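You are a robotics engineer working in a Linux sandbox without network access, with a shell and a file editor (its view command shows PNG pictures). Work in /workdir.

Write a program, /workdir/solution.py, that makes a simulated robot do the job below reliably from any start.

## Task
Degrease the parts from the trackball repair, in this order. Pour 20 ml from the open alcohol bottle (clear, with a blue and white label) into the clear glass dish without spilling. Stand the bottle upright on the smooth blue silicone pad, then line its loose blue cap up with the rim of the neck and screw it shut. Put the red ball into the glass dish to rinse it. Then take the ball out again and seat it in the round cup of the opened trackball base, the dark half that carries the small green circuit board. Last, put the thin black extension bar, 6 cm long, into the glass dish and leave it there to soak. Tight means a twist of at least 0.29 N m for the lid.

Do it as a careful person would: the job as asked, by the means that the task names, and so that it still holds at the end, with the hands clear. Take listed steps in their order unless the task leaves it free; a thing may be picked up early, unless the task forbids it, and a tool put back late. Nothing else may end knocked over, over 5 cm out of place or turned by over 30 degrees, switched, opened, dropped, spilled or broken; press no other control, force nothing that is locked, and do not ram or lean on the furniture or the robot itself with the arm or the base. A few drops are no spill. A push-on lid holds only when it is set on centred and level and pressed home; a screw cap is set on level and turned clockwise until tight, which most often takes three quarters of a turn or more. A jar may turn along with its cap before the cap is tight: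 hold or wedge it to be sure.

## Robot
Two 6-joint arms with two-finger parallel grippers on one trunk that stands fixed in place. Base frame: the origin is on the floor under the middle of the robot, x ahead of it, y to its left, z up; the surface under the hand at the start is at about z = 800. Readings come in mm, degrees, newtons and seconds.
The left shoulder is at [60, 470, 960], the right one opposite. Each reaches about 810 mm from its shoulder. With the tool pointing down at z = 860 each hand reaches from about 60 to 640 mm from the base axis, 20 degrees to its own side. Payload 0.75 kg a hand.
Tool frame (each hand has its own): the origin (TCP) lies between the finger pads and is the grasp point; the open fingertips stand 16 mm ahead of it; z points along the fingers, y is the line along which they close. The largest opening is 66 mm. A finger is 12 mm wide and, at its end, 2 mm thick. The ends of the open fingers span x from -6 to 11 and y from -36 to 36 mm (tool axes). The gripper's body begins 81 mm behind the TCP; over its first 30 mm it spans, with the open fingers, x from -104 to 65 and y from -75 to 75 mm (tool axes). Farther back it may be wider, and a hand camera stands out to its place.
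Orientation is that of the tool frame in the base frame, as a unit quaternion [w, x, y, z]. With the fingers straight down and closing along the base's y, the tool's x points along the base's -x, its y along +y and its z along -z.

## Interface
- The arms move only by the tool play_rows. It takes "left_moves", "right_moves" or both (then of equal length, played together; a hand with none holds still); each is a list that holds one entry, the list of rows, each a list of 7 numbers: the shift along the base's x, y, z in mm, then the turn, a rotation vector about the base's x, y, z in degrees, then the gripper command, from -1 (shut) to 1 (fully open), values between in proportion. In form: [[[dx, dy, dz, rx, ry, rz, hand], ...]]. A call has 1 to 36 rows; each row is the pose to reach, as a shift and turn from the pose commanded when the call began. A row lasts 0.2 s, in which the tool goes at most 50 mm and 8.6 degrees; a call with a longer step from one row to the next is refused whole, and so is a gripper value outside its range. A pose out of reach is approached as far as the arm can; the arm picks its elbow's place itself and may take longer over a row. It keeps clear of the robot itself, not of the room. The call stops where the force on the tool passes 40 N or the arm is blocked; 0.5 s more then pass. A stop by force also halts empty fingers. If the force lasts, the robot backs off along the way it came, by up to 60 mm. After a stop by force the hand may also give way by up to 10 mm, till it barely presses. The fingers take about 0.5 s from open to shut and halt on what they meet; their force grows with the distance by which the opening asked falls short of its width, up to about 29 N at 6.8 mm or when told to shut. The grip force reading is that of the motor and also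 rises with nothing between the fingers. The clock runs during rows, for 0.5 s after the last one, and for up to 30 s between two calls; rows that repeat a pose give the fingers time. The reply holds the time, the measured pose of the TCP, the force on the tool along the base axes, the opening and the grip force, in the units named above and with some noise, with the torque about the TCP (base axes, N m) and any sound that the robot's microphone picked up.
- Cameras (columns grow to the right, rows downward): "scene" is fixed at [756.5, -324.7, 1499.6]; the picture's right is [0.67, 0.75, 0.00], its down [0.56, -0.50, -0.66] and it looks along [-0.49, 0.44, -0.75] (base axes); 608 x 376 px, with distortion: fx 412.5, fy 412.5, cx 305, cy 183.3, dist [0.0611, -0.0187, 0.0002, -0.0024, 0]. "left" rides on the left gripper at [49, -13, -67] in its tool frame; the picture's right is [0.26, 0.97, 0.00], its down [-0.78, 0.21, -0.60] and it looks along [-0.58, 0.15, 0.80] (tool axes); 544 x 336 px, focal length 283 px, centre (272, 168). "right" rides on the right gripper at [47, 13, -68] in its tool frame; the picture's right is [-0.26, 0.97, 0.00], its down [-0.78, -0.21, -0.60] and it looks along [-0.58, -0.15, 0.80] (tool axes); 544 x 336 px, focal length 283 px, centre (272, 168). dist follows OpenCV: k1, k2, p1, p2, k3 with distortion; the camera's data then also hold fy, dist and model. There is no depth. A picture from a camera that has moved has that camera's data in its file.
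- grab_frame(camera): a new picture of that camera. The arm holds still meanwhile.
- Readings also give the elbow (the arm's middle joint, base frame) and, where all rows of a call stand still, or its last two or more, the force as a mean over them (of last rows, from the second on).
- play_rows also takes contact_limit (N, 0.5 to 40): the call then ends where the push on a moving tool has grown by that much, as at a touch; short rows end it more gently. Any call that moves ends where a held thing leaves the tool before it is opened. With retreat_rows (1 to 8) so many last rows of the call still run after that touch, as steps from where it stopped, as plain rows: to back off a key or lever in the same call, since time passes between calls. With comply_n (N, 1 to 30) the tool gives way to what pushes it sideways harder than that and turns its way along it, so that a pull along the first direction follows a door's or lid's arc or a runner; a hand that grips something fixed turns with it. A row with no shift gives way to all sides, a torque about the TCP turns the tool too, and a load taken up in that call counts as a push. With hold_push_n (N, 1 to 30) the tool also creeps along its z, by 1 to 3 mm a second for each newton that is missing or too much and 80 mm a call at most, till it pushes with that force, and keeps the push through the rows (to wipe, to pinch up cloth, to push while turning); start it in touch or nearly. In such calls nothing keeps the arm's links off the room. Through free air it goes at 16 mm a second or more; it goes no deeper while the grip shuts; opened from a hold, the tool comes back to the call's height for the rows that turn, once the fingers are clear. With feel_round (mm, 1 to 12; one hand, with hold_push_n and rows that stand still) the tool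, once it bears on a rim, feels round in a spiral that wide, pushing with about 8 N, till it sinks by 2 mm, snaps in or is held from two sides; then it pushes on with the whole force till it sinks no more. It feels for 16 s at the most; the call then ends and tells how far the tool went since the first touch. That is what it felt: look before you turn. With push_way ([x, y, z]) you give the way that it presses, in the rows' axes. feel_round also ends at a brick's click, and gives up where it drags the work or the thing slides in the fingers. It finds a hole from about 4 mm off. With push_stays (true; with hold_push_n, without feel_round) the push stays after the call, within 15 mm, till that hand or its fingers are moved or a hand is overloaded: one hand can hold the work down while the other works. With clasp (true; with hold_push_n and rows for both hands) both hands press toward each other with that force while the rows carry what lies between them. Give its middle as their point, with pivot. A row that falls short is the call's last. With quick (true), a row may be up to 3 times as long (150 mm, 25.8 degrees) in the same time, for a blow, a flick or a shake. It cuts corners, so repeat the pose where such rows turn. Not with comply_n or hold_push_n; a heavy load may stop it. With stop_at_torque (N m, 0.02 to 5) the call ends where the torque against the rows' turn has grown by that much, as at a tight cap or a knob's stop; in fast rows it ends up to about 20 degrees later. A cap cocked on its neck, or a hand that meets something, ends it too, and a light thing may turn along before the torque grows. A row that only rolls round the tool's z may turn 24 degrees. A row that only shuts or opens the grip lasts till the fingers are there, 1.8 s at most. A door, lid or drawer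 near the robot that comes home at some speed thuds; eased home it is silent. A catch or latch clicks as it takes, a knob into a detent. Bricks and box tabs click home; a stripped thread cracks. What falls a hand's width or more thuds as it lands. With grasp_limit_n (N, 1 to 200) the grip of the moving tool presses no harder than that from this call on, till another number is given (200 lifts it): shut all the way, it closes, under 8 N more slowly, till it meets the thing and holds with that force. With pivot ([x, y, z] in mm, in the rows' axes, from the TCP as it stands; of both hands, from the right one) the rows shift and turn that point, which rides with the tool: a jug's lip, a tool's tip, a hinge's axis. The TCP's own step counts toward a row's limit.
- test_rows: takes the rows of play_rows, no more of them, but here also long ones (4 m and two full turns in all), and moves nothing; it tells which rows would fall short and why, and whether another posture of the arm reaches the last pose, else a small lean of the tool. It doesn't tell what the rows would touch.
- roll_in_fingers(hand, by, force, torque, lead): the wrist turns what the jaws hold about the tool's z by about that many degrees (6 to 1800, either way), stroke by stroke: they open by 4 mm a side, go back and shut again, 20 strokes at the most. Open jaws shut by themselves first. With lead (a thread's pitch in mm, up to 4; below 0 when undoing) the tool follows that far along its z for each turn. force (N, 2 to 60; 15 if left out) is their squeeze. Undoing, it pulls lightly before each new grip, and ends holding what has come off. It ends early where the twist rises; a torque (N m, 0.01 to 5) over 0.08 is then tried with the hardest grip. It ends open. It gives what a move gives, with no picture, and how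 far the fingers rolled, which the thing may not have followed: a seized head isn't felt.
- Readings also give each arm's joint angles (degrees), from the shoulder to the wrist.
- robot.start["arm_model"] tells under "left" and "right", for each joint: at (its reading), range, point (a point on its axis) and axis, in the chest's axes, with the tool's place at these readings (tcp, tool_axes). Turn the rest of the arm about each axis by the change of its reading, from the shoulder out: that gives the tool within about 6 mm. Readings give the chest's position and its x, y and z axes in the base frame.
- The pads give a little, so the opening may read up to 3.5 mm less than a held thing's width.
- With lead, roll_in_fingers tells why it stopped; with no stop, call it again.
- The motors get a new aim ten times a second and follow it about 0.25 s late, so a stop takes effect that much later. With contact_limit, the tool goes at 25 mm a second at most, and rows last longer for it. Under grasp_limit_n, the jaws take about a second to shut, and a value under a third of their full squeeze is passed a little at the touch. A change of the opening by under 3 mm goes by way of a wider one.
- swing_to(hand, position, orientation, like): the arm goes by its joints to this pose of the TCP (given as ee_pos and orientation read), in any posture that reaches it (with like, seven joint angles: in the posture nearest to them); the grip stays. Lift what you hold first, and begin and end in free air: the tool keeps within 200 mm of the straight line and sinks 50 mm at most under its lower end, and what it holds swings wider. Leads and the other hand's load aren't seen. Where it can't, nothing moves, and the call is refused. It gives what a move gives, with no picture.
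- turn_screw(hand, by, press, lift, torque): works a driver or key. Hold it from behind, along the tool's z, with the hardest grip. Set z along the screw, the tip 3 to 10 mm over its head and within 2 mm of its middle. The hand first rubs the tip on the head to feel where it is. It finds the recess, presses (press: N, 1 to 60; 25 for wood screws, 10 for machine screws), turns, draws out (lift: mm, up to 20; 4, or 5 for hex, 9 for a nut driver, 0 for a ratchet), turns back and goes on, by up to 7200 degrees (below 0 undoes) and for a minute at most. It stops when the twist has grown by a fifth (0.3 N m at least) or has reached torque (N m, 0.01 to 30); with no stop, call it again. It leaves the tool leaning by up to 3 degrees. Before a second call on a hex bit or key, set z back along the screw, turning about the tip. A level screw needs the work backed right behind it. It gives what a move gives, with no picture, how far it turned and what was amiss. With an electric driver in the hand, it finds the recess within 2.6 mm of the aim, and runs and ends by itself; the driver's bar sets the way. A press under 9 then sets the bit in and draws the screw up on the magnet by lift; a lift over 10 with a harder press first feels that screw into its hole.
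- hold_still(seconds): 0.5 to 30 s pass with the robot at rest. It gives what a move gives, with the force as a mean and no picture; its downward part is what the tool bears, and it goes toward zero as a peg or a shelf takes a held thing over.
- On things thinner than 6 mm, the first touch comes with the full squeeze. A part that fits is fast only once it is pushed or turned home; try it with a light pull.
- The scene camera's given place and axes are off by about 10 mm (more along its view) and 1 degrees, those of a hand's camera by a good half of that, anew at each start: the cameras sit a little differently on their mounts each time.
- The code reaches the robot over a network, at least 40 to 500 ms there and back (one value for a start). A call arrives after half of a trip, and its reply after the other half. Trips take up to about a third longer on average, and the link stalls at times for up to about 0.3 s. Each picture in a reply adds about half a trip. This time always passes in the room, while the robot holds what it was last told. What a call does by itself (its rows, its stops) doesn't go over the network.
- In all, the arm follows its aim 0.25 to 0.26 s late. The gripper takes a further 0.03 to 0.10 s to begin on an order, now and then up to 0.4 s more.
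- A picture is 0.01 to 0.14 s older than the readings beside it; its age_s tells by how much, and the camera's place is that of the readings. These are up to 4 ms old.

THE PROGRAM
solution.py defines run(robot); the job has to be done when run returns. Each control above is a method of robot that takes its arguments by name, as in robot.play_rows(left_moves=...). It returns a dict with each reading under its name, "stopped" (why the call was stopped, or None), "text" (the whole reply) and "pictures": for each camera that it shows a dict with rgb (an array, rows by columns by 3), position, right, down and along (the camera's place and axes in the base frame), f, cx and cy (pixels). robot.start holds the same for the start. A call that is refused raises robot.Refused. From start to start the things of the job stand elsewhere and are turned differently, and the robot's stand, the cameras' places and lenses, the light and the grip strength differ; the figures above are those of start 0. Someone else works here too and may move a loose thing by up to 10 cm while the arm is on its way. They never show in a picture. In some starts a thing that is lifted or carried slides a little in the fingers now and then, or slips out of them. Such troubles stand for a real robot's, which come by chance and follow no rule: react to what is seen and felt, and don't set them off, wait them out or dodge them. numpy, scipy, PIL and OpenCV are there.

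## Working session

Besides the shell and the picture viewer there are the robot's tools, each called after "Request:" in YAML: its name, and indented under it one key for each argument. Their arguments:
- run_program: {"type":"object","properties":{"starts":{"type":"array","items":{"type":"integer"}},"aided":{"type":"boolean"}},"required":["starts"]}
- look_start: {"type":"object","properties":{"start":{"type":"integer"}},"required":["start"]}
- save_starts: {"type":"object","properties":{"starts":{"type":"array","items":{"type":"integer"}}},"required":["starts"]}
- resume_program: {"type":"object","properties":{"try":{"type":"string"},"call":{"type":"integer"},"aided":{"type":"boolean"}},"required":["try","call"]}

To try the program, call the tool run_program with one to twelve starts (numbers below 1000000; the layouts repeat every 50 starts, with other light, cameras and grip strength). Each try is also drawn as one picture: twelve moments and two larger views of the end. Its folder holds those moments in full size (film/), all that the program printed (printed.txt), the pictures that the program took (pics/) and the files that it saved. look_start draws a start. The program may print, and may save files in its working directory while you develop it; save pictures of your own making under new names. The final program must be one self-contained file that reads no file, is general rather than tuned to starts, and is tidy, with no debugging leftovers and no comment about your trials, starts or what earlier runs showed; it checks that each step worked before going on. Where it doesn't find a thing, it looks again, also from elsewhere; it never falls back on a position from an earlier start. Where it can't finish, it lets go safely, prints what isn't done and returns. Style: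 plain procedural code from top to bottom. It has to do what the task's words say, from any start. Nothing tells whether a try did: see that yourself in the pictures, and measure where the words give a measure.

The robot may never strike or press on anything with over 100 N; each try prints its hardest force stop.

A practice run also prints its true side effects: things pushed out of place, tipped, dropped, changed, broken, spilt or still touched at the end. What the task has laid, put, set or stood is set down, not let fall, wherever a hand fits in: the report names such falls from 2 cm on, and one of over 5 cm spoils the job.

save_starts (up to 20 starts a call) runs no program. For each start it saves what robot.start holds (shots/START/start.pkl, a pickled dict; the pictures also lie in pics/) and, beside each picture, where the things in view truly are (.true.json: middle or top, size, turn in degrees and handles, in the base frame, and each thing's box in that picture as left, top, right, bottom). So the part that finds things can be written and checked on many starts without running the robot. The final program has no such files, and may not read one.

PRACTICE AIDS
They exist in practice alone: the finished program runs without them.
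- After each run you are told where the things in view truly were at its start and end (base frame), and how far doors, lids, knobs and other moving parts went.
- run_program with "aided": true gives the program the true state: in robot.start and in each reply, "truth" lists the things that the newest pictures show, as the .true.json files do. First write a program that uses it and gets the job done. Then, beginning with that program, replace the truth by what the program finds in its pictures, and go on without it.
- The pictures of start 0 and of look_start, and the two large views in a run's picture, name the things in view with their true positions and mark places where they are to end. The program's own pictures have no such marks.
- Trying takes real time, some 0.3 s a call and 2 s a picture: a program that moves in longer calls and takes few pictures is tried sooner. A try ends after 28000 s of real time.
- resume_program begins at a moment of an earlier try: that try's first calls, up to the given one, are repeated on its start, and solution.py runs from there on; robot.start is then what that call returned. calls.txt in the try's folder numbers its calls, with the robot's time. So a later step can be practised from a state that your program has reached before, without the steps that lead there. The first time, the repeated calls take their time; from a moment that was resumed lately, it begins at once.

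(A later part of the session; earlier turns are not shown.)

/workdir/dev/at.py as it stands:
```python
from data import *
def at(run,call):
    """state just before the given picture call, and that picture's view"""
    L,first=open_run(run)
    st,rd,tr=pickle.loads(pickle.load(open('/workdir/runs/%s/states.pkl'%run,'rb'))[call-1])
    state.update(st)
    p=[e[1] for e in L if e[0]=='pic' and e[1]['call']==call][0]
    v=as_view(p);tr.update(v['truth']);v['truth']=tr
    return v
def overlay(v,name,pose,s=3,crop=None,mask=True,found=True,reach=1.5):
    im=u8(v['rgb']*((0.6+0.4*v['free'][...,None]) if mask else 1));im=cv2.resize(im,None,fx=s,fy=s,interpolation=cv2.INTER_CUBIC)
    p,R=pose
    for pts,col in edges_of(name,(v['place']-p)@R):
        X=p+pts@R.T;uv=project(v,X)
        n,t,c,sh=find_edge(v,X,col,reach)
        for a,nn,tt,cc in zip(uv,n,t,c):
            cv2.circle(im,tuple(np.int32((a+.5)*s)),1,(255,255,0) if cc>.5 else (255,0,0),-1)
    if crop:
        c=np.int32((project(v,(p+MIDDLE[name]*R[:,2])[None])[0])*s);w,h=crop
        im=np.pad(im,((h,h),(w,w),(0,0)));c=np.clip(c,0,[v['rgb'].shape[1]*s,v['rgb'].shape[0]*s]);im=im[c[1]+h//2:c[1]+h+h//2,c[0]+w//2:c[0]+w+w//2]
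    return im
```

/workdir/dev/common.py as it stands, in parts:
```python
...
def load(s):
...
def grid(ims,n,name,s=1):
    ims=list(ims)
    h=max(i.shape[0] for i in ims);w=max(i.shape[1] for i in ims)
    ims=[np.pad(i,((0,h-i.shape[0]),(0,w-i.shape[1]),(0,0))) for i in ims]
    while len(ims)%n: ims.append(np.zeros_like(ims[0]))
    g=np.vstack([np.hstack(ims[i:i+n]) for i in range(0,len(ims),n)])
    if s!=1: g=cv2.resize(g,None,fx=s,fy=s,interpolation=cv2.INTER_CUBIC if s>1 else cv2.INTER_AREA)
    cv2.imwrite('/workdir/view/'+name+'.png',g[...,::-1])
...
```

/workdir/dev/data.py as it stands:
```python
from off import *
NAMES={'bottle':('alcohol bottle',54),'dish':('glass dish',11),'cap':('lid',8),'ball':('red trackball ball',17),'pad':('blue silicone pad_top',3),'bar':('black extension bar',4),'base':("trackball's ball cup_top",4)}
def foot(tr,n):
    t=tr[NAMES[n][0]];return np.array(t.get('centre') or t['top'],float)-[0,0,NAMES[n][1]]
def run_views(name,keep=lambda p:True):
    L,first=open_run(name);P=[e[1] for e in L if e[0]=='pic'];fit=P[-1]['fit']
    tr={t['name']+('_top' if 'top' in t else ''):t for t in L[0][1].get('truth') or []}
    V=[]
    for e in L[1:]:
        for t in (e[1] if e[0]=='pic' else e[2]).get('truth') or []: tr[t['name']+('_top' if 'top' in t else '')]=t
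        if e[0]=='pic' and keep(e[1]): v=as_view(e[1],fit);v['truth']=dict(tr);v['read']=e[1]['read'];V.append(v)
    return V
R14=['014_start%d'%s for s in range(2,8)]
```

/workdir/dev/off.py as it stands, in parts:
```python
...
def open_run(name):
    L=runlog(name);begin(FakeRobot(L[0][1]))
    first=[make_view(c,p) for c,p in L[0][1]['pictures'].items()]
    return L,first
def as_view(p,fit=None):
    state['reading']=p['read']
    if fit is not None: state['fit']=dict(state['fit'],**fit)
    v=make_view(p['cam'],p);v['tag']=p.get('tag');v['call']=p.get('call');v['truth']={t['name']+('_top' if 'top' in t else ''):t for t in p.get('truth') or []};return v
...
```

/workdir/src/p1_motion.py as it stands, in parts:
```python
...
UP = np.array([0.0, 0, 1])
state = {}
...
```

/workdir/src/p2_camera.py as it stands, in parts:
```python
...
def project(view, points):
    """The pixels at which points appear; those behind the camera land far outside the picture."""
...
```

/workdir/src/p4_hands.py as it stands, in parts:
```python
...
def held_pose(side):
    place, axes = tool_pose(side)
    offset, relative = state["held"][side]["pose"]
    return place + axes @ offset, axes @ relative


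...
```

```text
truly, at the end (base frame, mm): alcohol bottle middle [412.0, 141.0, 857.0], turned -12.0 degrees; glass dish middle [412.0, -172.0, 811.0], turned 93.0 degrees; blue silicone pad top [420.0, 150.0, 803.0], turned -90.0 degrees; red trackball ball middle [592.0, 45.0, 824.0], turned -17.0 degrees; trackball's ball cup top [592.0, 45.0, 807.0], turned -90.0 degrees; black extension bar middle [411.0, -170.0, 808.0], turned -99.0 degrees; lid middle [412.0, 141.0, 907.0], turned -19.0 degrees; battery test button middle [512.0, -250.0, 819.0], slid to -0.0 (shut 0.0, open 2.0); blue silicone pad middle [420.0, 150.0, 801.0], turned -90.0 degrees; cooling fan rotor middle [560.0, -390.0, 810.0], turned to -0.0 degrees (shut 0.0, open 360.0); small cooling fan middle [560.0, -390.0, 809.0], turned -90.0 degrees; small white dish middle [500.0, -190.0, 810.0], turned -90.0 degrees; charge button middle [540.0, -550.0, 825.0], slid to -0.0 (shut 0.0, open 2.0); battery tester middle [550.0, -250.0, 816.0], turned -90.0 degrees; left charger contact middle [568.0, -516.0, 834.0], slid to -0.0 (shut 0.0, open 3.0); right charger contact middle [568.0, -544.0, 834.0], slid to -0.0 (shut 0.0, open 3.0)
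truly, parts that move: battery test button slides from 0 (shut) to 2 (open) mm: -0 at the start, -0 to -0 on the way, -0 at the end; scroll wheel turns from 0 (shut) to 360 (open) degrees: 0 at the start, 0 to 0 on the way, 0 at the end; cooling fan rotor turns from 0 (shut) to 360 (open) degrees: -0 at the start, -0 to -0 on the way, -0 at the end; charge button slides from 0 (shut) to 2 (open) mm: -0 at the start, -0 to -0 on the way, -0 at the end; left charger contact slides from 0 (shut) to 3 (open) mm: -0 at the start, -0 to -0 on the way, -0 at the end; right charger contact slides from 0 (shut) to 3 (open) mm: -0 at the start, -0 to -0 on the way, -0 at the end; crocodile clip jaw turns from 0 (shut) to 24 (open) degrees: -0 at the start, -0 to -0 on the way, -0 at the end; battery tester contact slides from 0 (shut) to 3 (open) mm: -0 at the start, -0 to -0 on the way, -0 at the end
Setback: the dish is no longer where it was.
Poured 20.8 ml.
Setback: the ball is no longer where it was.
Setback: the ball is no longer where it was.
The job is done.

start 6: the program ran to its end; ended at 801 s after 390 calls; force stops 0; side effects: none; picture: runs/021_start6/film.png
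truly, at the start (base frame, mm): alcohol bottle middle [357.0, -22.0, 854.0], turned -71.0 degrees; glass dish middle [374.0, -172.0, 811.0], turned -58.0 degrees; blue silicone pad top [420.0, 150.0, 803.0], turned -90.0 degrees; red trackball ball middle [500.0, -190.0, 824.0], turned -90.0 degrees; trackball's ball cup top [591.0, 45.0, 807.0], turned -90.0 degrees; black extension bar middle [558.0, -50.0, 807.0], turned -90.0 degrees; blue silicone pad middle [420.0, 150.0, 801.0], turned -90.0 degrees; lid middle [460.0, 20.0, 808.0], turned -90.0 degrees; small white dish middle [500.0, -190.0, 810.0], turned -90.0 degrees; trackball base middle [614.0, 29.0, 814.0], turned -90.0 degrees; battery test button middle [512.0, -250.0, 819.0], slid to -0.0 (shut 0.0, open 2.0); green grid mat middle [651.0, 99.0, 801.0], turned -90.0 degrees; battery tester contact middle [548.0, -250.0, 828.0], slid to -0.0 (shut 0.0, open 3.0); steel crocodile clip middle [685.0, 149.0, 813.0], turned -90.0 degrees; battery tester middle [550.0, -250.0, 816.0], turned -90.0 degrees; grey and purple screwdriver middle [645.0, -84.0, 814.0], turned 97.0 degrees
truly, at the end (base frame, mm): alcohol bottle middle [401.0, 129.0, 857.0], turned -68.0 degrees; glass dish middle [372.0, -172.0, 811.0], turned -58.0 degrees; red trackball ball middle [592.0, 45.0, 824.0], turned -53.0 degrees; trackball's ball cup top [592.0, 45.0, 807.0], turned -90.0 degrees; black extension bar middle [376.0, -175.0, 808.0], turned 3.0 degrees; battery test button middle [512.0, -250.0, 819.0], slid to -0.0 (shut 0.0, open 2.0); blue silicone pad middle [420.0, 150.0, 801.0], turned -90.0 degrees; battery tester contact middle [548.0, -250.0, 828.0], slid to -0.0 (shut 0.0, open 3.0); cooling fan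 rotor middle [560.0, -390.0, 810.0], turned to -0.0 degrees (shut 0.0, open 360.0); small white dish middle [500.0, -190.0, 810.0], turned -90.0 degrees; small cooling fan middle [560.0, -390.0, 809.0], turned -90.0 degrees; battery tester middle [550.0, -250.0, 816.0], turned -90.0 degrees; battery charger middle [570.0, -530.0, 819.0], turned -90.0 degrees
truly, parts that move: battery test button slides from 0 (shut) to 2 (open) mm: -0 at the start, -0 to -0 on the way, -0 at the end; battery tester contact slides from 0 (shut) to 3 (open) mm: -0 at the start, -0 to -0 on the way, -0 at the end; scroll wheel turns from 0 (shut) to 360 (open) degrees: 0 at the start, 0 to 0 on the way, 0 at the end; crocodile clip jaw turns from 0 (shut) to 24 (open) degrees: -0 at the start, -0 to -0 on the way, -0 at the end; cooling fan rotor turns from 0 (shut) to 360 (open) degrees: -0 at the start, -0 to -0 on the way, -0 at the end; power supply switch turns from -12 (shut) to 12 (open) degrees: -12 at the start, -12 to -12 on the way, -12 at the end; button board screw turns from 0 (shut) to 360 (open) degrees: 360 at the start, 360 to 360 on the way, 360 at the end; right silver button slides from 0 (shut) to 0 (open) mm: -0 at the start, -0 to -0 on the way, -0 at the end
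Poured 22.7 ml.
The job is done.

start 7: the program ran to its end; ended at 2203 s after 904 calls; force stops 0; side effects: none; picture: runs/021_start7/film.png
truly, at the start (base frame, mm): alcohol bottle middle [297.0, -11.0, 854.0], turned -60.0 degrees; glass dish middle [352.0, -186.0, 811.0], turned -24.0 degrees; blue silicone pad top [420.0, 100.0, 803.0], turned -90.0 degrees; red trackball ball middle [500.0, -240.0, 824.0], turned -90.0 degrees; trackball's ball cup top [591.0, -5.0, 807.0], turned -90.0 degrees; black extension bar middle [558.0, -100.0, 807.0], turned -90.0 degrees; blue silicone pad middle [420.0, 100.0, 801.0], turned -90.0 degrees; lid middle [460.0, -30.0, 808.0], turned -90.0 degrees; trackball base middle [614.0, -21.0, 814.0], turned -90.0 degrees; small white dish middle [500.0, -240.0, 810.0], turned -90.0 degrees; green grid mat middle [651.0, 49.0, 801.0], turned -90.0 degrees; battery test button middle [512.0, -300.0, 819.0], slid to -0.0 (shut 0.0, open 2.0); crocodile clip jaw middle [685.0, 97.0, 816.0], turned to -0.0 degrees (shut 0.0, open 24.0); battery tester contact middle [548.0, -300.0, 828.0], slid to -0.0 (shut 0.0, open 3.0); steel crocodile clip middle [685.0, 99.0, 813.0], turned -90.0 degrees; small nut socket middle [685.0, 128.0, 815.0], turned -90.0 degrees
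truly, at the end (base frame, mm): alcohol bottle middle [411.0, 92.0, 857.0], turned -68.0 degrees; glass dish middle [352.0, -186.0, 811.0], turned -24.0 degrees; blue silicone pad top [420.0, 100.0, 803.0], turned -90.0 degrees; red trackball ball middle [500.0, -240.0, 824.0], turned -90.0 degrees; trackball's ball cup top [591.0, -5.0, 807.0], turned -90.0 degrees; black extension bar middle [558.0, -100.0, 807.0], turned -90.0 degrees; lid middle [411.0, 92.0, 907.0], turned -16.0 degrees; battery test button middle [512.0, -300.0, 819.0], slid to -0.0 (shut 0.0, open 2.0); small white dish middle [500.0, -240.0, 810.0], turned -90.0 degrees; battery tester contact middle [548.0, -300.0, 828.0], slid to -0.0 (shut 0.0, open 3.0); battery tester middle [550.0, -300.0, 816.0], turned -90.0 degrees; cooling fan rotor middle [560.0, -440.0, 810.0], turned to -0.0 degrees (shut 0.0, open 360.0); small cooling fan middle [560.0, -440.0, 809.0], turned -90.0 degrees; blue silicone pad middle [420.0, 100.0, 801.0], turned -90.0 degrees
truly, parts that move: battery test button slides from 0 (shut) to 2 (open) mm: -0 at the start, -0 to -0 on the way, -0 at the end; crocodile clip jaw turns from 0 (shut) to 24 (open) degrees: -0 at the start, -0 to -0 on the way, -0 at the end; battery tester contact slides from 0 (shut) to 3 (open) mm: -0 at the start, -0 to -0 on the way, -0 at the end; scroll wheel turns from 0 (shut) to 360 (open) degrees: 0 at the start, 0 to 0 on the way, 0 at the end; cooling fan rotor turns from 0 (shut) to 360 (open) degrees: -0 at the start, -0 to -0 on the way, -0 at the end; power supply switch turns from -12 (shut) to 12 (open) degrees: -12 at the start, -12 to -12 on the way, -12 at the end
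Poured 23.3 ml.
Setback: the ball is nowhere to be seen.
Setback: the ball is nowhere to be seen.
Setback: the ball is nowhere to be seen.
Setback: the ball is nowhere to be seen.
Setback: the ball is nowhere to be seen.
Not done, because the ball is nowhere to be seen: rinse the ball in the dish; seat the ball in the trackball's cup; leave the bar in the dish; take the hands clear.

start 13: the program ran to its end; ended at 741 s after 387 calls; force stops 0; side effects: none; picture: runs/021_start13/film.png
truly, at the start (base frame, mm): alcohol bottle middle [312.0, 138.0, 854.0], turned 120.0 degrees; glass dish middle [381.0, -140.0, 811.0], turned -33.0 degrees; blue silicone pad top [420.0, 150.0, 803.0], turned -90.0 degrees; red trackball ball middle [500.0, -190.0, 824.0], turned -90.0 degrees; trackball's ball cup top [591.0, 45.0, 807.0], turned -90.0 degrees; black extension bar middle [558.0, -50.0, 807.0], turned -90.0 degrees; blue silicone pad middle [420.0, 150.0, 801.0], turned -90.0 degrees; lid middle [460.0, 20.0, 808.0], turned -90.0 degrees; small white dish middle [500.0, -190.0, 810.0], turned -90.0 degrees; battery test button middle [512.0, -250.0, 819.0], slid to -0.0 (shut 0.0, open 2.0); battery tester contact middle [548.0, -250.0, 828.0], slid to -0.0 (shut 0.0, open 3.0); battery tester middle [550.0, -250.0, 816.0], turned -90.0 degrees; trackball base middle [614.0, 29.0, 814.0], turned -90.0 degrees; green grid mat middle [651.0, 99.0, 801.0], turned -90.0 degrees; grey and purple screwdriver middle [645.0, -84.0, 814.0], turned 97.0 degrees; cooling fan rotor middle [560.0, -390.0, 810.0], turned to -0.0 degrees (shut 0.0, open 360.0)
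truly, at the end (base frame, mm): alcohol bottle middle [407.0, 124.0, 857.0], turned 114.0 degrees; glass dish middle [381.0, -138.0, 811.0], turned -33.0 degrees; blue silicone pad top [421.0, 150.0, 803.0], turned -90.0 degrees; red trackball ball middle [595.0, 45.0, 824.0], turned -51.0 degrees; trackball's ball cup top [595.0, 45.0, 807.0], turned -92.0 degrees; black extension bar middle [383.0, -143.0, 808.0], turned -73.0 degrees; lid middle [407.0, 124.0, 907.0], turned 15.0 degrees; battery test button middle [512.0, -250.0, 819.0], slid to -0.0 (shut 0.0, open 2.0); blue silicone pad middle [421.0, 150.0, 801.0], turned -90.0 degrees; cooling fan rotor middle [560.0, -390.0, 810.0], turned to -0.0 degrees (shut 0.0, open 360.0); small cooling fan middle [560.0, -390.0, 809.0], turned -90.0 degrees; battery tester contact middle [548.0, -250.0, 828.0], slid to -0.0 (shut 0.0, open 3.0); small white dish middle [500.0, -190.0, 810.0], turned -90.0 degrees; charge button middle [540.0, -550.0, 825.0], slid to -0.0 (shut 0.0, open 2.0); battery tester middle [550.0, -250.0, 816.0], turned -90.0 degrees; battery charger middle [570.0, -530.0, 819.0], turned -90.0 degrees
truly, parts that move: battery test button slides from 0 (shut) to 2 (open) mm: -0 at the start, -0 to -0 on the way, -0 at the end; battery tester contact slides from 0 (shut) to 3 (open) mm: -0 at the start, -0 to -0 on the way, -0 at the end; cooling fan rotor turns from 0 (shut) to 360 (open) degrees: -0 at the start, -0 to -0 on the way, -0 at the end; charge button slides from 0 (shut) to 2 (open) mm: -0 at the start, -0 to -0 on the way, -0 at the end; scroll wheel turns from 0 (shut) to 360 (open) degrees: 0 at the start, 0 to 0 on the way, 0 at the end; crocodile clip jaw turns from 0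 (shut) to 24 (open) degrees: -0 at the start, -0 to -0 on the way, -0 at the end; button board screw turns from 0 (shut) to 360 (open) degrees: 360 at the start, 360 to 360 on the way, 360 at the end; right silver button slides from 0 (shut) to 0 (open) mm: -0 at the start, -0 to -0 on the way, -0 at the end
Poured 20.8 ml.
Setback: the bar is no longer where it was.
The job is done.

start 14: the program ran to its end; ended at 806 s after 409 calls; force stops 0; side effects: none; picture: runs/021_start14/film.png
truly, at the start (base frame, mm): alcohol bottle middle [291.0, 78.0, 854.0], turned -65.0 degrees; glass dish middle [348.0, -110.0, 811.0], turned -64.0 degrees; blue silicone pad top [420.0, 150.0, 803.0], turned -90.0 degrees; red trackball ball middle [500.0, -190.0, 824.0], turned -90.0 degrees; trackball's ball cup top [591.0, 45.0, 807.0], turned -90.0 degrees; black extension bar middle [558.0, -50.0, 807.0], turned -90.0 degrees; blue silicone pad middle [420.0, 150.0, 801.0], turned -90.0 degrees; lid middle [460.0, 20.0, 808.0], turned -90.0 degrees; small white dish middle [500.0, -190.0, 810.0], turned -90.0 degrees; battery test button middle [512.0, -250.0, 819.0], slid to -0.0 (shut 0.0, open 2.0); trackball base middle [614.0, 29.0, 814.0], turned -90.0 degrees; green grid mat middle [651.0, 99.0, 801.0], turned -90.0 degrees; battery tester middle [550.0, -250.0, 816.0], turned -90.0 degrees; crocodile clip jaw middle [685.0, 147.0, 816.0], turned to -0.0 degrees (shut 0.0, open 24.0); scroll wheel middle [702.0, 68.0, 821.0], turned to 0.0 degrees (shut 0.0, open 360.0); 3.2 mm cross screwdriver bit middle [702.0, 130.0, 815.0], turned -90.0 degrees
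truly, at the end (base frame, mm): alcohol bottle middle [404.0, 127.0, 857.0], turned -70.0 degrees; glass dish middle [350.0, -110.0, 811.0], turned -64.0 degrees; blue silicone pad top [420.0, 150.0, 803.0], turned -90.0 degrees; red trackball ball middle [592.0, 45.0, 824.0], turned -40.0 degrees; trackball's ball cup top [592.0, 45.0, 807.0], turned -90.0 degrees; black extension bar middle [349.0, -110.0, 808.0], turned -10.0 degrees; lid middle [404.0, 127.0, 907.0], turned 28.0 degrees; battery test button middle [512.0, -250.0, 819.0], slid to -0.0 (shut 0.0, open 2.0); blue silicone pad middle [420.0, 150.0, 801.0], turned -90.0 degrees; cooling fan rotor middle [560.0, -390.0, 810.0], turned to -0.0 degrees (shut 0.0, open 360.0); small cooling fan middle [560.0, -390.0, 809.0], turned -90.0 degrees; small white dish middle [500.0, -190.0, 810.0], turned -90.0 degrees; battery tester middle [550.0, -250.0, 816.0], turned -90.0 degrees
truly, parts that move: battery test button slides from 0 (shut) to 2 (open) mm: -0 at the start, -0 to -0 on the way, -0 at the end; crocodile clip jaw turns from 0 (shut) to 24 (open) degrees: -0 at the start, -0 to -0 on the way, -0 at the end; scroll wheel turns from 0 (shut) to 360 (open) degrees: 0 at the start, 0 to 0 on the way, 0 at the end; cooling fan rotor turns from 0 (shut) to 360 (open) degrees: -0 at the start, -0 to -0 on the way, -0 at the end; battery tester contact slides from 0 (shut) to 3 (open) mm: -0 at the start, -0 to -0 on the way, -0 at the end; button board screw turns from 0 (shut) to 360 (open) degrees: 360 at the start, 360 to 360 on the way, 360 at the end; red tactile button slides from 0 (shut) to 0 (open) mm: -0 at the start, -0 to -0 on the way, -0 at the end; near board screw turns from 0 (shut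) to 360 (open) degrees: 360 at the start, 360 to 360 on the way, 360 at the end
Poured 20.5 ml.
The job is done.

start 15: the program ran to its end; ended at 874 s after 468 calls; force stops 0; side effects: none; picture: runs/021_start15/film.png
truly, at the start (base frame, mm): alcohol bottle middle [354.0, -75.0, 854.0], turned -169.0 degrees; glass dish middle [440.0, -90.0, 811.0], turned -90.0 degrees; blue silicone pad top [420.0, 150.0, 803.0], turned -90.0 degrees; red trackball ball middle [500.0, -190.0, 824.0], turned -90.0 degrees; trackball's ball cup top [591.0, 45.0, 807.0], turned -90.0 degrees; black extension bar middle [558.0, -50.0, 807.0], turned -90.0 degrees; blue silicone pad middle [420.0, 150.0, 801.0], turned -90.0 degrees; lid middle [460.0, 20.0, 808.0], turned -90.0 degrees; trackball base middle [614.0, 29.0, 814.0], turned -90.0 degrees; small white dish middle [500.0, -190.0, 810.0], turned -90.0 degrees; battery test button middle [512.0, -250.0, 819.0], slid to -0.0 (shut 0.0, open 2.0); green grid mat middle [651.0, 99.0, 801.0], turned -90.0 degrees; battery tester middle [550.0, -250.0, 816.0], turned -90.0 degrees; grey and purple screwdriver middle [645.0, -84.0, 814.0], turned 97.0 degrees; scroll wheel middle [702.0, 68.0, 821.0], turned to 0.0 degrees (shut 0.0, open 360.0); trackball top shell middle [713.0, 26.0, 820.0], turned -90.0 degrees
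truly, at the end (base frame, mm): alcohol bottle middle [408.0, 125.0, 857.0], turned -157.0 degrees; glass dish middle [440.0, -90.0, 811.0], turned -90.0 degrees; blue silicone pad top [421.0, 150.0, 803.0], turned -90.0 degrees; red trackball ball middle [591.0, 45.0, 824.0], turned -25.0 degrees; trackball's ball cup top [591.0, 45.0, 807.0], turned -90.0 degrees; black extension bar middle [437.0, -90.0, 808.0], turned -75.0 degrees; lid middle [408.0, 125.0, 907.0], turned 26.0 degrees; battery test button middle [512.0, -250.0, 819.0], slid to -0.0 (shut 0.0, open 2.0); blue silicone pad middle [421.0, 150.0, 801.0], turned -90.0 degrees; cooling fan rotor middle [560.0, -390.0, 810.0], turned to -0.0 degrees (shut 0.0, open 360.0); small cooling fan middle [560.0, -390.0, 809.0], turned -90.0 degrees; small white dish middle [500.0, -190.0, 810.0], turned -90.0 degrees; battery tester middle [550.0, -250.0, 816.0], turned -90.0 degrees; battery charger middle [570.0, -530.0, 819.0], turned -90.0 degrees
truly, parts that move: battery test button slides from 0 (shut) to 2 (open) mm: -0 at the start, -0 to -0 on the way, -0 at the end; scroll wheel turns from 0 (shut) to 360 (open) degrees: 0 at the start, 0 to 0 on the way, 0 at the end; cooling fan rotor turns from 0 (shut) to 360 (open) degrees: -0 at the start, -0 to -0 on the way, -0 at the end; crocodile clip jaw turns from 0 (shut) to 24 (open) degrees: -0 at the start, -0 to -0 on the way, -0 at the end; battery tester contact slides from 0 (shut) to 3 (open) mm: -0 at the start, -0 to -0 on the way, -0 at the end; button board screw turns from 0 (shut) to 360 (open) degrees: 360 at the start, 360 to 360 on the way, 360 at the end; red tactile button slides from 0 (shut) to 0 (open) mm: -0 at the start,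 -0 to -0 on the way, -0 at the end; far board screw turns from 0 (shut) to 360 (open) degrees: 360 at the start, 360 to 360 on the way, 360 at the end
Poured 20.8 ml.
The job is done.

start 16: the program ran to its end; ended at 920 s after 416 calls; force stops 0; side effects: none; picture: runs/021_start16/film.png
truly, at the start (base frame, mm): alcohol bottle middle [384.0, 23.0, 854.0], turned -126.0 degrees; glass dish middle [381.0, -149.0, 811.0], turned -125.0 degrees; blue silicone pad top [420.0, 150.0, 803.0], turned -90.0 degrees; red trackball ball middle [500.0, -190.0, 824.0], turned -90.0 degrees; trackball's ball cup top [591.0, 45.0, 807.0], turned -90.0 degrees; black extension bar middle [558.0, -50.0, 807.0], turned -90.0 degrees; blue silicone pad middle [420.0, 150.0, 801.0], turned -90.0 degrees; lid middle [460.0, 20.0, 808.0], turned -90.0 degrees; small white dish middle [500.0, -190.0, 810.0], turned -90.0 degrees; battery test button middle [512.0, -250.0, 819.0], slid to -0.0 (shut 0.0, open 2.0); battery tester middle [550.0, -250.0, 816.0], turned -90.0 degrees; trackball base middle [614.0, 29.0, 814.0], turned -90.0 degrees
truly, at the end (base frame, mm): alcohol bottle middle [404.0, 128.0, 857.0], turned -124.0 degrees; glass dish middle [381.0, -149.0, 811.0], turned -125.0 degrees; blue silicone pad top [420.0, 150.0, 803.0], turned -90.0 degrees; red trackball ball middle [591.0, 46.0, 824.0], turned -93.0 degrees; trackball's ball cup top [591.0, 46.0, 807.0], turned -90.0 degrees; black extension bar middle [558.0, -50.0, 807.0], turned -90.0 degrees; lid middle [404.0, 128.0, 907.0], turned 13.0 degrees; battery test button middle [512.0, -250.0, 819.0], slid to -0.0 (shut 0.0, open 2.0); blue silicone pad middle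 [420.0, 150.0, 801.0], turned -90.0 degrees; cooling fan rotor middle [560.0, -390.0, 810.0], turned to -0.0 degrees (shut 0.0, open 360.0); small cooling fan middle [560.0, -390.0, 809.0], turned -90.0 degrees; small white dish middle [500.0, -190.0, 810.0], turned -90.0 degrees; charge button middle [540.0, -550.0, 825.0], slid to -0.0 (shut 0.0, open 2.0); battery tester middle [550.0, -250.0, 816.0], turned -90.0 degrees; battery charger middle [570.0, -530.0, 819.0], turned -90.0 degrees
truly, parts that move: battery test button slides from 0 (shut) to 2 (open) mm: -0 at the start, -0 to -0 on the way, -0 at the end; cooling fan rotor turns from 0 (shut) to 360 (open) degrees: -0 at the start, -0 to -0 on the way, -0 at the end; charge button slides from 0 (shut) to 2 (open) mm: -0 at the start, -0 to -0 on the way, -0 at the end; scroll wheel turns from 0 (shut) to 360 (open) degrees: 0 at the start, 0 to 0 on the way, 0 at the end; crocodile clip jaw turns from 0 (shut) to 24 (open) degrees: -0 at the start, -0 to -0 on the way, -0 at the end; battery tester contact slides from 0 (shut) to 3 (open) mm: -0 at the start, -0 to -0 on the way, -0 at the end; button board screw turns from 0 (shut) to 360 (open) degrees: 360 at the start, 360 to 360 on the way, 360 at the end; red tactile button slides from 0 (shut) to 0 (open) mm: -0 at the start, -0 to -0 on the way, -0 at the end
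Poured 19.1 ml.
Setback: the bar is no longer where it was.
Setback: the bar is no longer where it was.
Setback: the bar is no longer where it was.
Setback: the bar is no longer where it was.
Setback: the fingers missed the bar.
Not done, because the fingers missed the bar: leave the bar in the dish; take the hands clear.

start 17: the program ran to its end; ended at 1156 s after 492 calls; force stops 0; side effects: none; picture: runs/021_start17/film.png
truly, at the start (base frame, mm): alcohol bottle middle [240.0, -64.0, 854.0], turned 1.0 degrees; glass dish middle [391.0, -173.0, 811.0], turned -51.0 degrees; blue silicone pad top [420.0, 100.0, 803.0], turned -90.0 degrees; red trackball ball middle [500.0, -240.0, 824.0], turned -90.0 degrees; trackball's ball cup top [591.0, -5.0, 807.0], turned -90.0 degrees; black extension bar middle [558.0, -100.0, 807.0], turned -90.0 degrees; blue silicone pad middle [420.0, 100.0, 801.0], turned -90.0 degrees; battery test button middle [512.0, -300.0, 819.0], slid to -0.0 (shut 0.0, open 2.0); small white dish middle [500.0, -240.0, 810.0], turned -90.0 degrees; lid middle [460.0, -30.0, 808.0], turned -90.0 degrees; battery tester middle [550.0, -300.0, 816.0], turned -90.0 degrees; cooling fan rotor middle [560.0, -440.0, 810.0], turned to -0.0 degrees (shut 0.0, open 360.0); small cooling fan middle [560.0, -440.0, 809.0], turned -90.0 degrees; trackball base middle [614.0, -21.0, 814.0], turned -90.0 degrees; grey and purple screwdriver middle [645.0, -134.0, 814.0], turned 97.0 degrees; steel screw dish middle [665.0, -335.0, 809.0], turned -90.0 degrees
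truly, at the end (base frame, mm): alcohol bottle middle [410.0, 91.0, 857.0], turned -9.0 degrees; glass dish middle [392.0, -172.0, 811.0], turned -51.0 degrees; blue silicone pad top [421.0, 99.0, 803.0], turned -90.0 degrees; red trackball ball middle [591.0, -5.0, 824.0], turned -70.0 degrees; trackball's ball cup top [591.0, -5.0, 807.0], turned -90.0 degrees; black extension bar middle [392.0, -173.0, 808.0], turned -118.0 degrees; battery test button middle [512.0, -300.0, 819.0], slid to -0.0 (shut 0.0, open 2.0); lid middle [410.0, 91.0, 907.0], turned -27.0 degrees; small white dish middle [500.0, -240.0, 810.0], turned -90.0 degrees; battery tester middle [550.0, -300.0, 816.0], turned -90.0 degrees; cooling fan rotor middle [560.0, -440.0, 810.0], turned to -0.0 degrees (shut 0.0, open 360.0); small cooling fan middle [560.0, -440.0, 809.0], turned -90.0 degrees; blue silicone pad middle [421.0, 99.0, 801.0], turned -90.0 degrees
truly, parts that move: battery test button slides from 0 (shut) to 2 (open) mm: -0 at the start, -0 to -0 on the way, -0 at the end; cooling fan rotor turns from 0 (shut) to 360 (open) degrees: -0 at the start, -0 to -0 on the way, -0 at the end; crocodile clip jaw turns from 0 (shut) to 24 (open) degrees: -0 at the start, -0 to -0 on the way, -0 at the end; charge button slides from 0 (shut) to 2 (open) mm: -0 at the start, -0 to -0 on the way, -0 at the end; scroll wheel turns from 0 (shut) to 360 (open) degrees: 0 at the start, 0 to 0 on the way, 0 at the end; battery tester contact slides from 0 (shut) to 3 (open) mm: -0 at the start, -0 to -0 on the way, -0 at the end; power supply switch turns from -12 (shut) to 12 (open) degrees: -12 at the start, -12 to -12 on the way, -12 at the end; near board screw turns from 0 (shut) to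 360 (open) degrees: 360 at the start, 360 to 360 on the way, 360 at the end
Poured 19.7 ml.
Setback: the ball is nowhere to be seen.
The job is done.

start 19: the program ran to its end; ended at 849 s after 419 calls; force stops 0; side effects: none; picture: runs/021_start19/film.png
truly, at the start (base frame, mm): alcohol bottle middle [350.0, -104.0, 854.0], turned -132.0 degrees; glass dish middle [447.0, -60.0, 811.0], turned -9.0 degrees; blue silicone pad top [420.0, 150.0, 803.0], turned -90.0 degrees; red trackball ball middle [500.0, -190.0, 824.0], turned -90.0 degrees; trackball's ball cup top [591.0, 45.0, 807.0], turned -90.0 degrees; black extension bar middle [558.0, -50.0, 807.0], turned -90.0 degrees; blue silicone pad middle [420.0, 150.0, 801.0], turned -90.0 degrees; lid middle [460.0, 20.0, 808.0], turned -90.0 degrees; trackball base middle [614.0, 29.0, 814.0], turned -90.0 degrees; small white dish middle [500.0, -190.0, 810.0], turned -90.0 degrees; battery test button middle [512.0, -250.0, 819.0], slid to -0.0 (shut 0.0, open 2.0); green grid mat middle [651.0, 99.0, 801.0], turned -90.0 degrees; battery tester contact middle [548.0, -250.0, 828.0], slid to -0.0 (shut 0.0, open 3.0); crocodile clip jaw middle [685.0, 147.0, 816.0], turned to -0.0 degrees (shut 0.0, open 24.0); steel crocodile clip middle [685.0, 149.0, 813.0], turned -90.0 degrees; small nut socket middle [685.0, 178.0, 815.0], turned -90.0 degrees
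truly, at the end (base frame, mm): alcohol bottle middle [413.0, 137.0, 857.0], turned -115.0 degrees; glass dish middle [447.0, -60.0, 811.0], turned -9.0 degrees; blue silicone pad top [421.0, 150.0, 803.0], turned -90.0 degrees; red trackball ball middle [501.0, -190.0, 824.0], turned -90.0 degrees; trackball's ball cup top [591.0, 45.0, 807.0], turned -90.0 degrees; black extension bar middle [558.0, -50.0, 807.0], turned -90.0 degrees; lid middle [413.0, 137.0, 907.0], turned 46.0 degrees; battery test button middle [512.0, -250.0, 819.0], slid to -0.0 (shut 0.0, open 2.0); blue silicone pad middle [421.0, 150.0, 801.0], turned -90.0 degrees; cooling fan rotor middle [560.0, -390.0, 810.0], turned to -0.0 degrees (shut 0.0, open 360.0); small cooling fan middle [560.0, -390.0, 809.0], turned -90.0 degrees; battery tester contact middle [548.0, -250.0, 828.0], slid to -0.0 (shut 0.0, open 3.0); small white dish middle [500.0, -190.0, 810.0], turned -90.0 degrees; battery tester middle [550.0, -250.0, 816.0], turned -90.0 degrees; battery charger middle [570.0, -530.0, 819.0], turned -90.0 degrees
truly, parts that move: battery test button slides from 0 (shut) to 2 (open) mm: -0 at the start, -0 to -0 on the way, -0 at the end; battery tester contact slides from 0 (shut) to 3 (open) mm: -0 at the start, -0 to -0 on the way, -0 at the end; crocodile clip jaw turns from 0 (shut) to 24 (open) degrees: -0 at the start, -0 to -0 on the way, -0 at the end; cooling fan rotor turns from 0 (shut) to 360 (open) degrees: -0 at the start, -0 to -0 on the way, -0 at the end; scroll wheel turns from 0 (shut) to 360 (open) degrees: 0 at the start, 0 to 0 on the way, 0 at the end; red tactile button slides from 0 (shut) to 0 (open) mm: -0 at the start, -0 to -0 on the way, -0 at the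 end; power supply switch turns from -12 (shut) to 12 (open) degrees: -12 at the start, -12 to -12 on the way, -12 at the end
Poured 21.6 ml.
Setback: the dish is no longer where it was.
Setback: the dish is no longer where it was.
Setback: the dish is no longer where it was.
Setback: the dish is no longer where it was.
Setback: the dish is no longer where it was.
Not done, because the dish is no longer where it was: rinse the ball in the dish; seat the ball in the trackball's cup; leave the bar in the dish; take the hands clear.
```

```bash
cd /workdir/dev && python3 s.py 021; for s in 0 1 2 4 6 7 13 14 15 16 17 19; do echo -n "$s: "; grep -E "^< measure_fill|aim tilt|tipped" ../runs/021_start$s/out.txt | sed -e 's/< measure_fill \([0-9]*\.[0-9]\).*/[\1]/' -e 's/ *aim tilt/aim/' | tr '\n' ' '; echo; done
```

```text
== 021_start0 Poured 25.2 ml. The job is done.  84.08 kin 83.57
   moved: 338 carry glass dish [2 2 0]; 344 carry trackball base [5 1 0]
== 021_start1 Poured 24.4 ml. The job is done.  83.85 kin 84.23
   moved: 374 carry glass dish [ 0 -3  0]
== 021_start2 Poured 20.5 ml. Not done, because the dish is no longer where it was:  83.53 kin 83.02
   TROUBLE 449 rinse_ball the ball is nowhere to be seen <= search 449 ball 1 0.00[594 222] 0.00[556 312] 0.00[688 270]
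   TROUBLE 490 rinse_ball the dish is no longer where it was <= fit 490 dish r moved [-0.8 -0.1 -0.1] sup 0.86 vis 0.29 err [3.2 4.1 0.2] T 0
   repeats [('rinse_ball the dish is no long', 4)]
== 021_start4 Poured 20.8 ml. The job is done.  84.15 kin 82.87
   TROUBLE 82 tip_out the dish is no longer where it was <= fit 82 dish l moved [-0.3 0.9 -0.0] sup 0.11 vis 0.79 err [-36.6 27.0 -0.1] T 0
   TROUBLE 372 rinse_ball the ball is no longer where it was <= fit 372 ball r moved [3.2 -5.7 0.7] sup 0.31 err [0.9 1.7 -1.3] T 0
   repeats [('rinse_ball the ball is no long', 2)]
   moved: 79 tip_out glass dish [ 36 -25   0]
== 021_start6 Poured 22.7 ml. The job is done.  84.40 kin 84.37
== 021_start7 Poured 23.3 ml. Not done, because the ball is nowhere to be seen: rins 83.55 kin 83.53
   TROUBLE 516 rinse_ball the ball is nowhere to be seen <= search 516 ball 1 0.00[462 244] 0.00[544 302] 0.00[500 254]
   repeats [('rinse_ball the ball is nowhere', 5)]
== 021_start13 Poured 20.8 ml. The job is done.  82.68 kin 82.85
   TROUBLE 340 soak_bar the bar is no longer where it was <= fit 340 bar r moved [0.4 3.2 0.1] sup 0.20 err [98.4 -28.1 -0.2] T 90
   moved: 319 carry trackball base [3 0 0]
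== 021_start14 Poured 20.5 ml. The job is done.  83.53 kin 82.59
== 021_start15 Poured 20.8 ml. The job is done.  83.48 kin 82.86
== 021_start16 Poured 19.1 ml. Not done, because the fingers missed the bar: leave th 82.08 kin 81.94
   TROUBLE 330 soak_bar the bar is no longer where it was <= fit 330 bar r moved [1.9 -1.1 -0.0] sup 0.30 err [73.5 -38.9 -0.4] T 90
   TROUBLE 410 soak_bar the fingers missed the bar <= fit 406 bar r moved [-0.0 -1.5 0.6] sup 0.54 err [130.8 -27.1 0.5] T 90
   repeats [('soak_bar the bar is no longer ', 4)]
   moved: 407 soak_bar grey and purple screwdriver [1 6 3]; 408 soak_bar grey and purple screwdriver [  2 -14   2]; 410 soak_bar grey and purple screwdriver [ -2 -10  -4]; 412 clear_hands grey and purple screwdriver [ 0 -5  0]
== 021_start17 Poured 19.7 ml. The job is done.  83.67 kin 83.19
   TROUBLE 380 rinse_ball the ball is nowhere to be seen <= search 380 ball 1 0.00[450 268] 0.00[510 258] 0.00[570 234]
== 021_start19 Poured 21.6 ml. Not done, because the dish is no longer where it was:  83.11 kin 82.70
   TROUBLE 291 rinse_ball the dish is no longer where it was <= fit 291 dish r moved [-0.4 -0.1 -0.0] sup 0.82 vis 0.24 err [-0.6 3.3 -0.3] T 0
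   repeats [('rinse_ball the dish is no long', 5)]
0: [78.8] aim 81.84   tipped 82.29 [65.2] aim 83.88   tipped 84.03 [53.6] 
1: [78.5] aim 81.91   tipped 82.16 [63.8] aim 83.47   tipped 83.80 [54.1] 
2: [78.5] aim 81.91   tipped 82.08 [61.9] aim 82.91   tipped 82.79 [61.0] aim 83.42   tipped 83.53 [58.0] 
4: [78.8] aim 81.84 [78.5] aim 81.84   tipped 81.95 [67.1] aim 84.02   tipped 84.15 [58.0] 
6: [78.5] aim 81.91   tipped 81.89 [65.8] aim 83.69   tipped 83.92 [55.8] 
7: [78.5] aim 81.91   tipped 81.90 [60.5] aim 82.39   tipped 82.25 [61.0] aim 82.87   tipped 83.16 [60.8] aim 83.72   tipped 83.55 [55.2] 
13: [78.0] aim 82.04   tipped 82.68 [57.2] 
14: [78.5] aim 81.91   tipped 81.88 [65.5] aim 83.61   tipped 83.51 [58.0] 
15: [78.8] aim 81.84   tipped 81.96 [63.0] aim 83.00   tipped 82.95 [62.4] aim 83.85   tipped 83.53 [58.0] 
16: [78.5] aim 81.91   tipped 82.08 [59.4] 
17: [78.8] aim 81.84   tipped 81.80 [64.4] aim 83.18   tipped 83.66 [59.1] 
19: [78.8] aim 81.84   tipped 81.92 [63.0] aim 82.95   tipped 83.07 [57.2] 
```

```bash
cd /workdir/dev && cat > dl.py <<'E'
"""collect observer pictures of all pours -> /tmp/dl.pkl"""
from at import *
import re,os
D=pickle.load(open('/tmp/dl.pkl','rb')) if os.path.exists('/tmp/dl.pkl') else {}
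for d in sorted(glob.glob('/workdir/runs/0[12]*')):
    r=d.split('/')[-1]
    if r<'019' or r in D: continue
    L,_=open_run(r);S=pickle.load(open(d+'/states.pkl','rb'));T=open(d+'/out.txt').read().split('\n')
    P={e[1]['call']:e[1] for e in L if e[0]=='pic'};pours=[];fill0=None;fill=None
    for i,l in enumerate(T):
        if l.startswith('< measure_fill'):
            fill=float(l.split()[2]);fill0=fill0 or fill
            if pours and pours[-1]['after'] is None: pours[-1]['after']=fill0-fill
        if re.match(r'> \d+ \S+ tip_out',l): pours.append(dict(before=fill0-fill,after=None,views=[]))
        if l.startswith('< watch_tilt'):
            c=int(T[i-1].split()[1]);st,rd,tr=pickle.loads(S[c]);state.update(st);v=as_view(P[c])
            v['rgb']=u8(v['rgb']);v['free']=v['free'].astype(np.uint8);v.update(t=P[c]['read']['time_s'],tilt=float(l.split()[2]),kin=float(l.split()[4]),dish=st['things']['dish'],bottle=held_pose('right'));v.pop('truth');pours[-1]['views'].append(v)
    D[r]=[p for p in pours if p['views']]
pickle.dump(D,open('/tmp/dl.pkl','wb'))
def ready(v): return dict(v,rgb=np.float32(v['rgb']),free=np.float32(v['free']))
E
cat > t.py <<'E'
from dl import *
ims=[]
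for r in ('021_start0','021_start4','021_start15'):
    for v in (D[r][0]['views'][0],D[r][0]['views'][-1],D[r][-1]['views'][-1]):
        c=np.int32(project(v,(v['dish'][0]+10*UP)[None])[0]);im=np.pad(v['rgb'],((100,100),(100,100),(0,0)))[c[1]+55:c[1]+145,c[0]+35:c[0]+165][::-1,::-1]
        ims.append(cv2.resize(im,None,fx=4,fy=4,interpolation=cv2.INTER_CUBIC))
    print(r,[(round(p['before'],1),round(p['after'],1)) for p in D[r]],v['place']-v['dish'][0])
grid(ims,3,'a')
E
python3 t.py
```

```text
021_start0 [(0.0, 13.6), (13.6, 25.2)] [-118.02  166.14  134.48]
021_start4 [(0.3, 11.6), (11.6, 20.8)] [-104.49  162.21  123.88]
021_start15 [(0.0, 15.8), (15.8, 16.3), (16.3, 20.8)] [-30.5  196.51 112.1 ]
```

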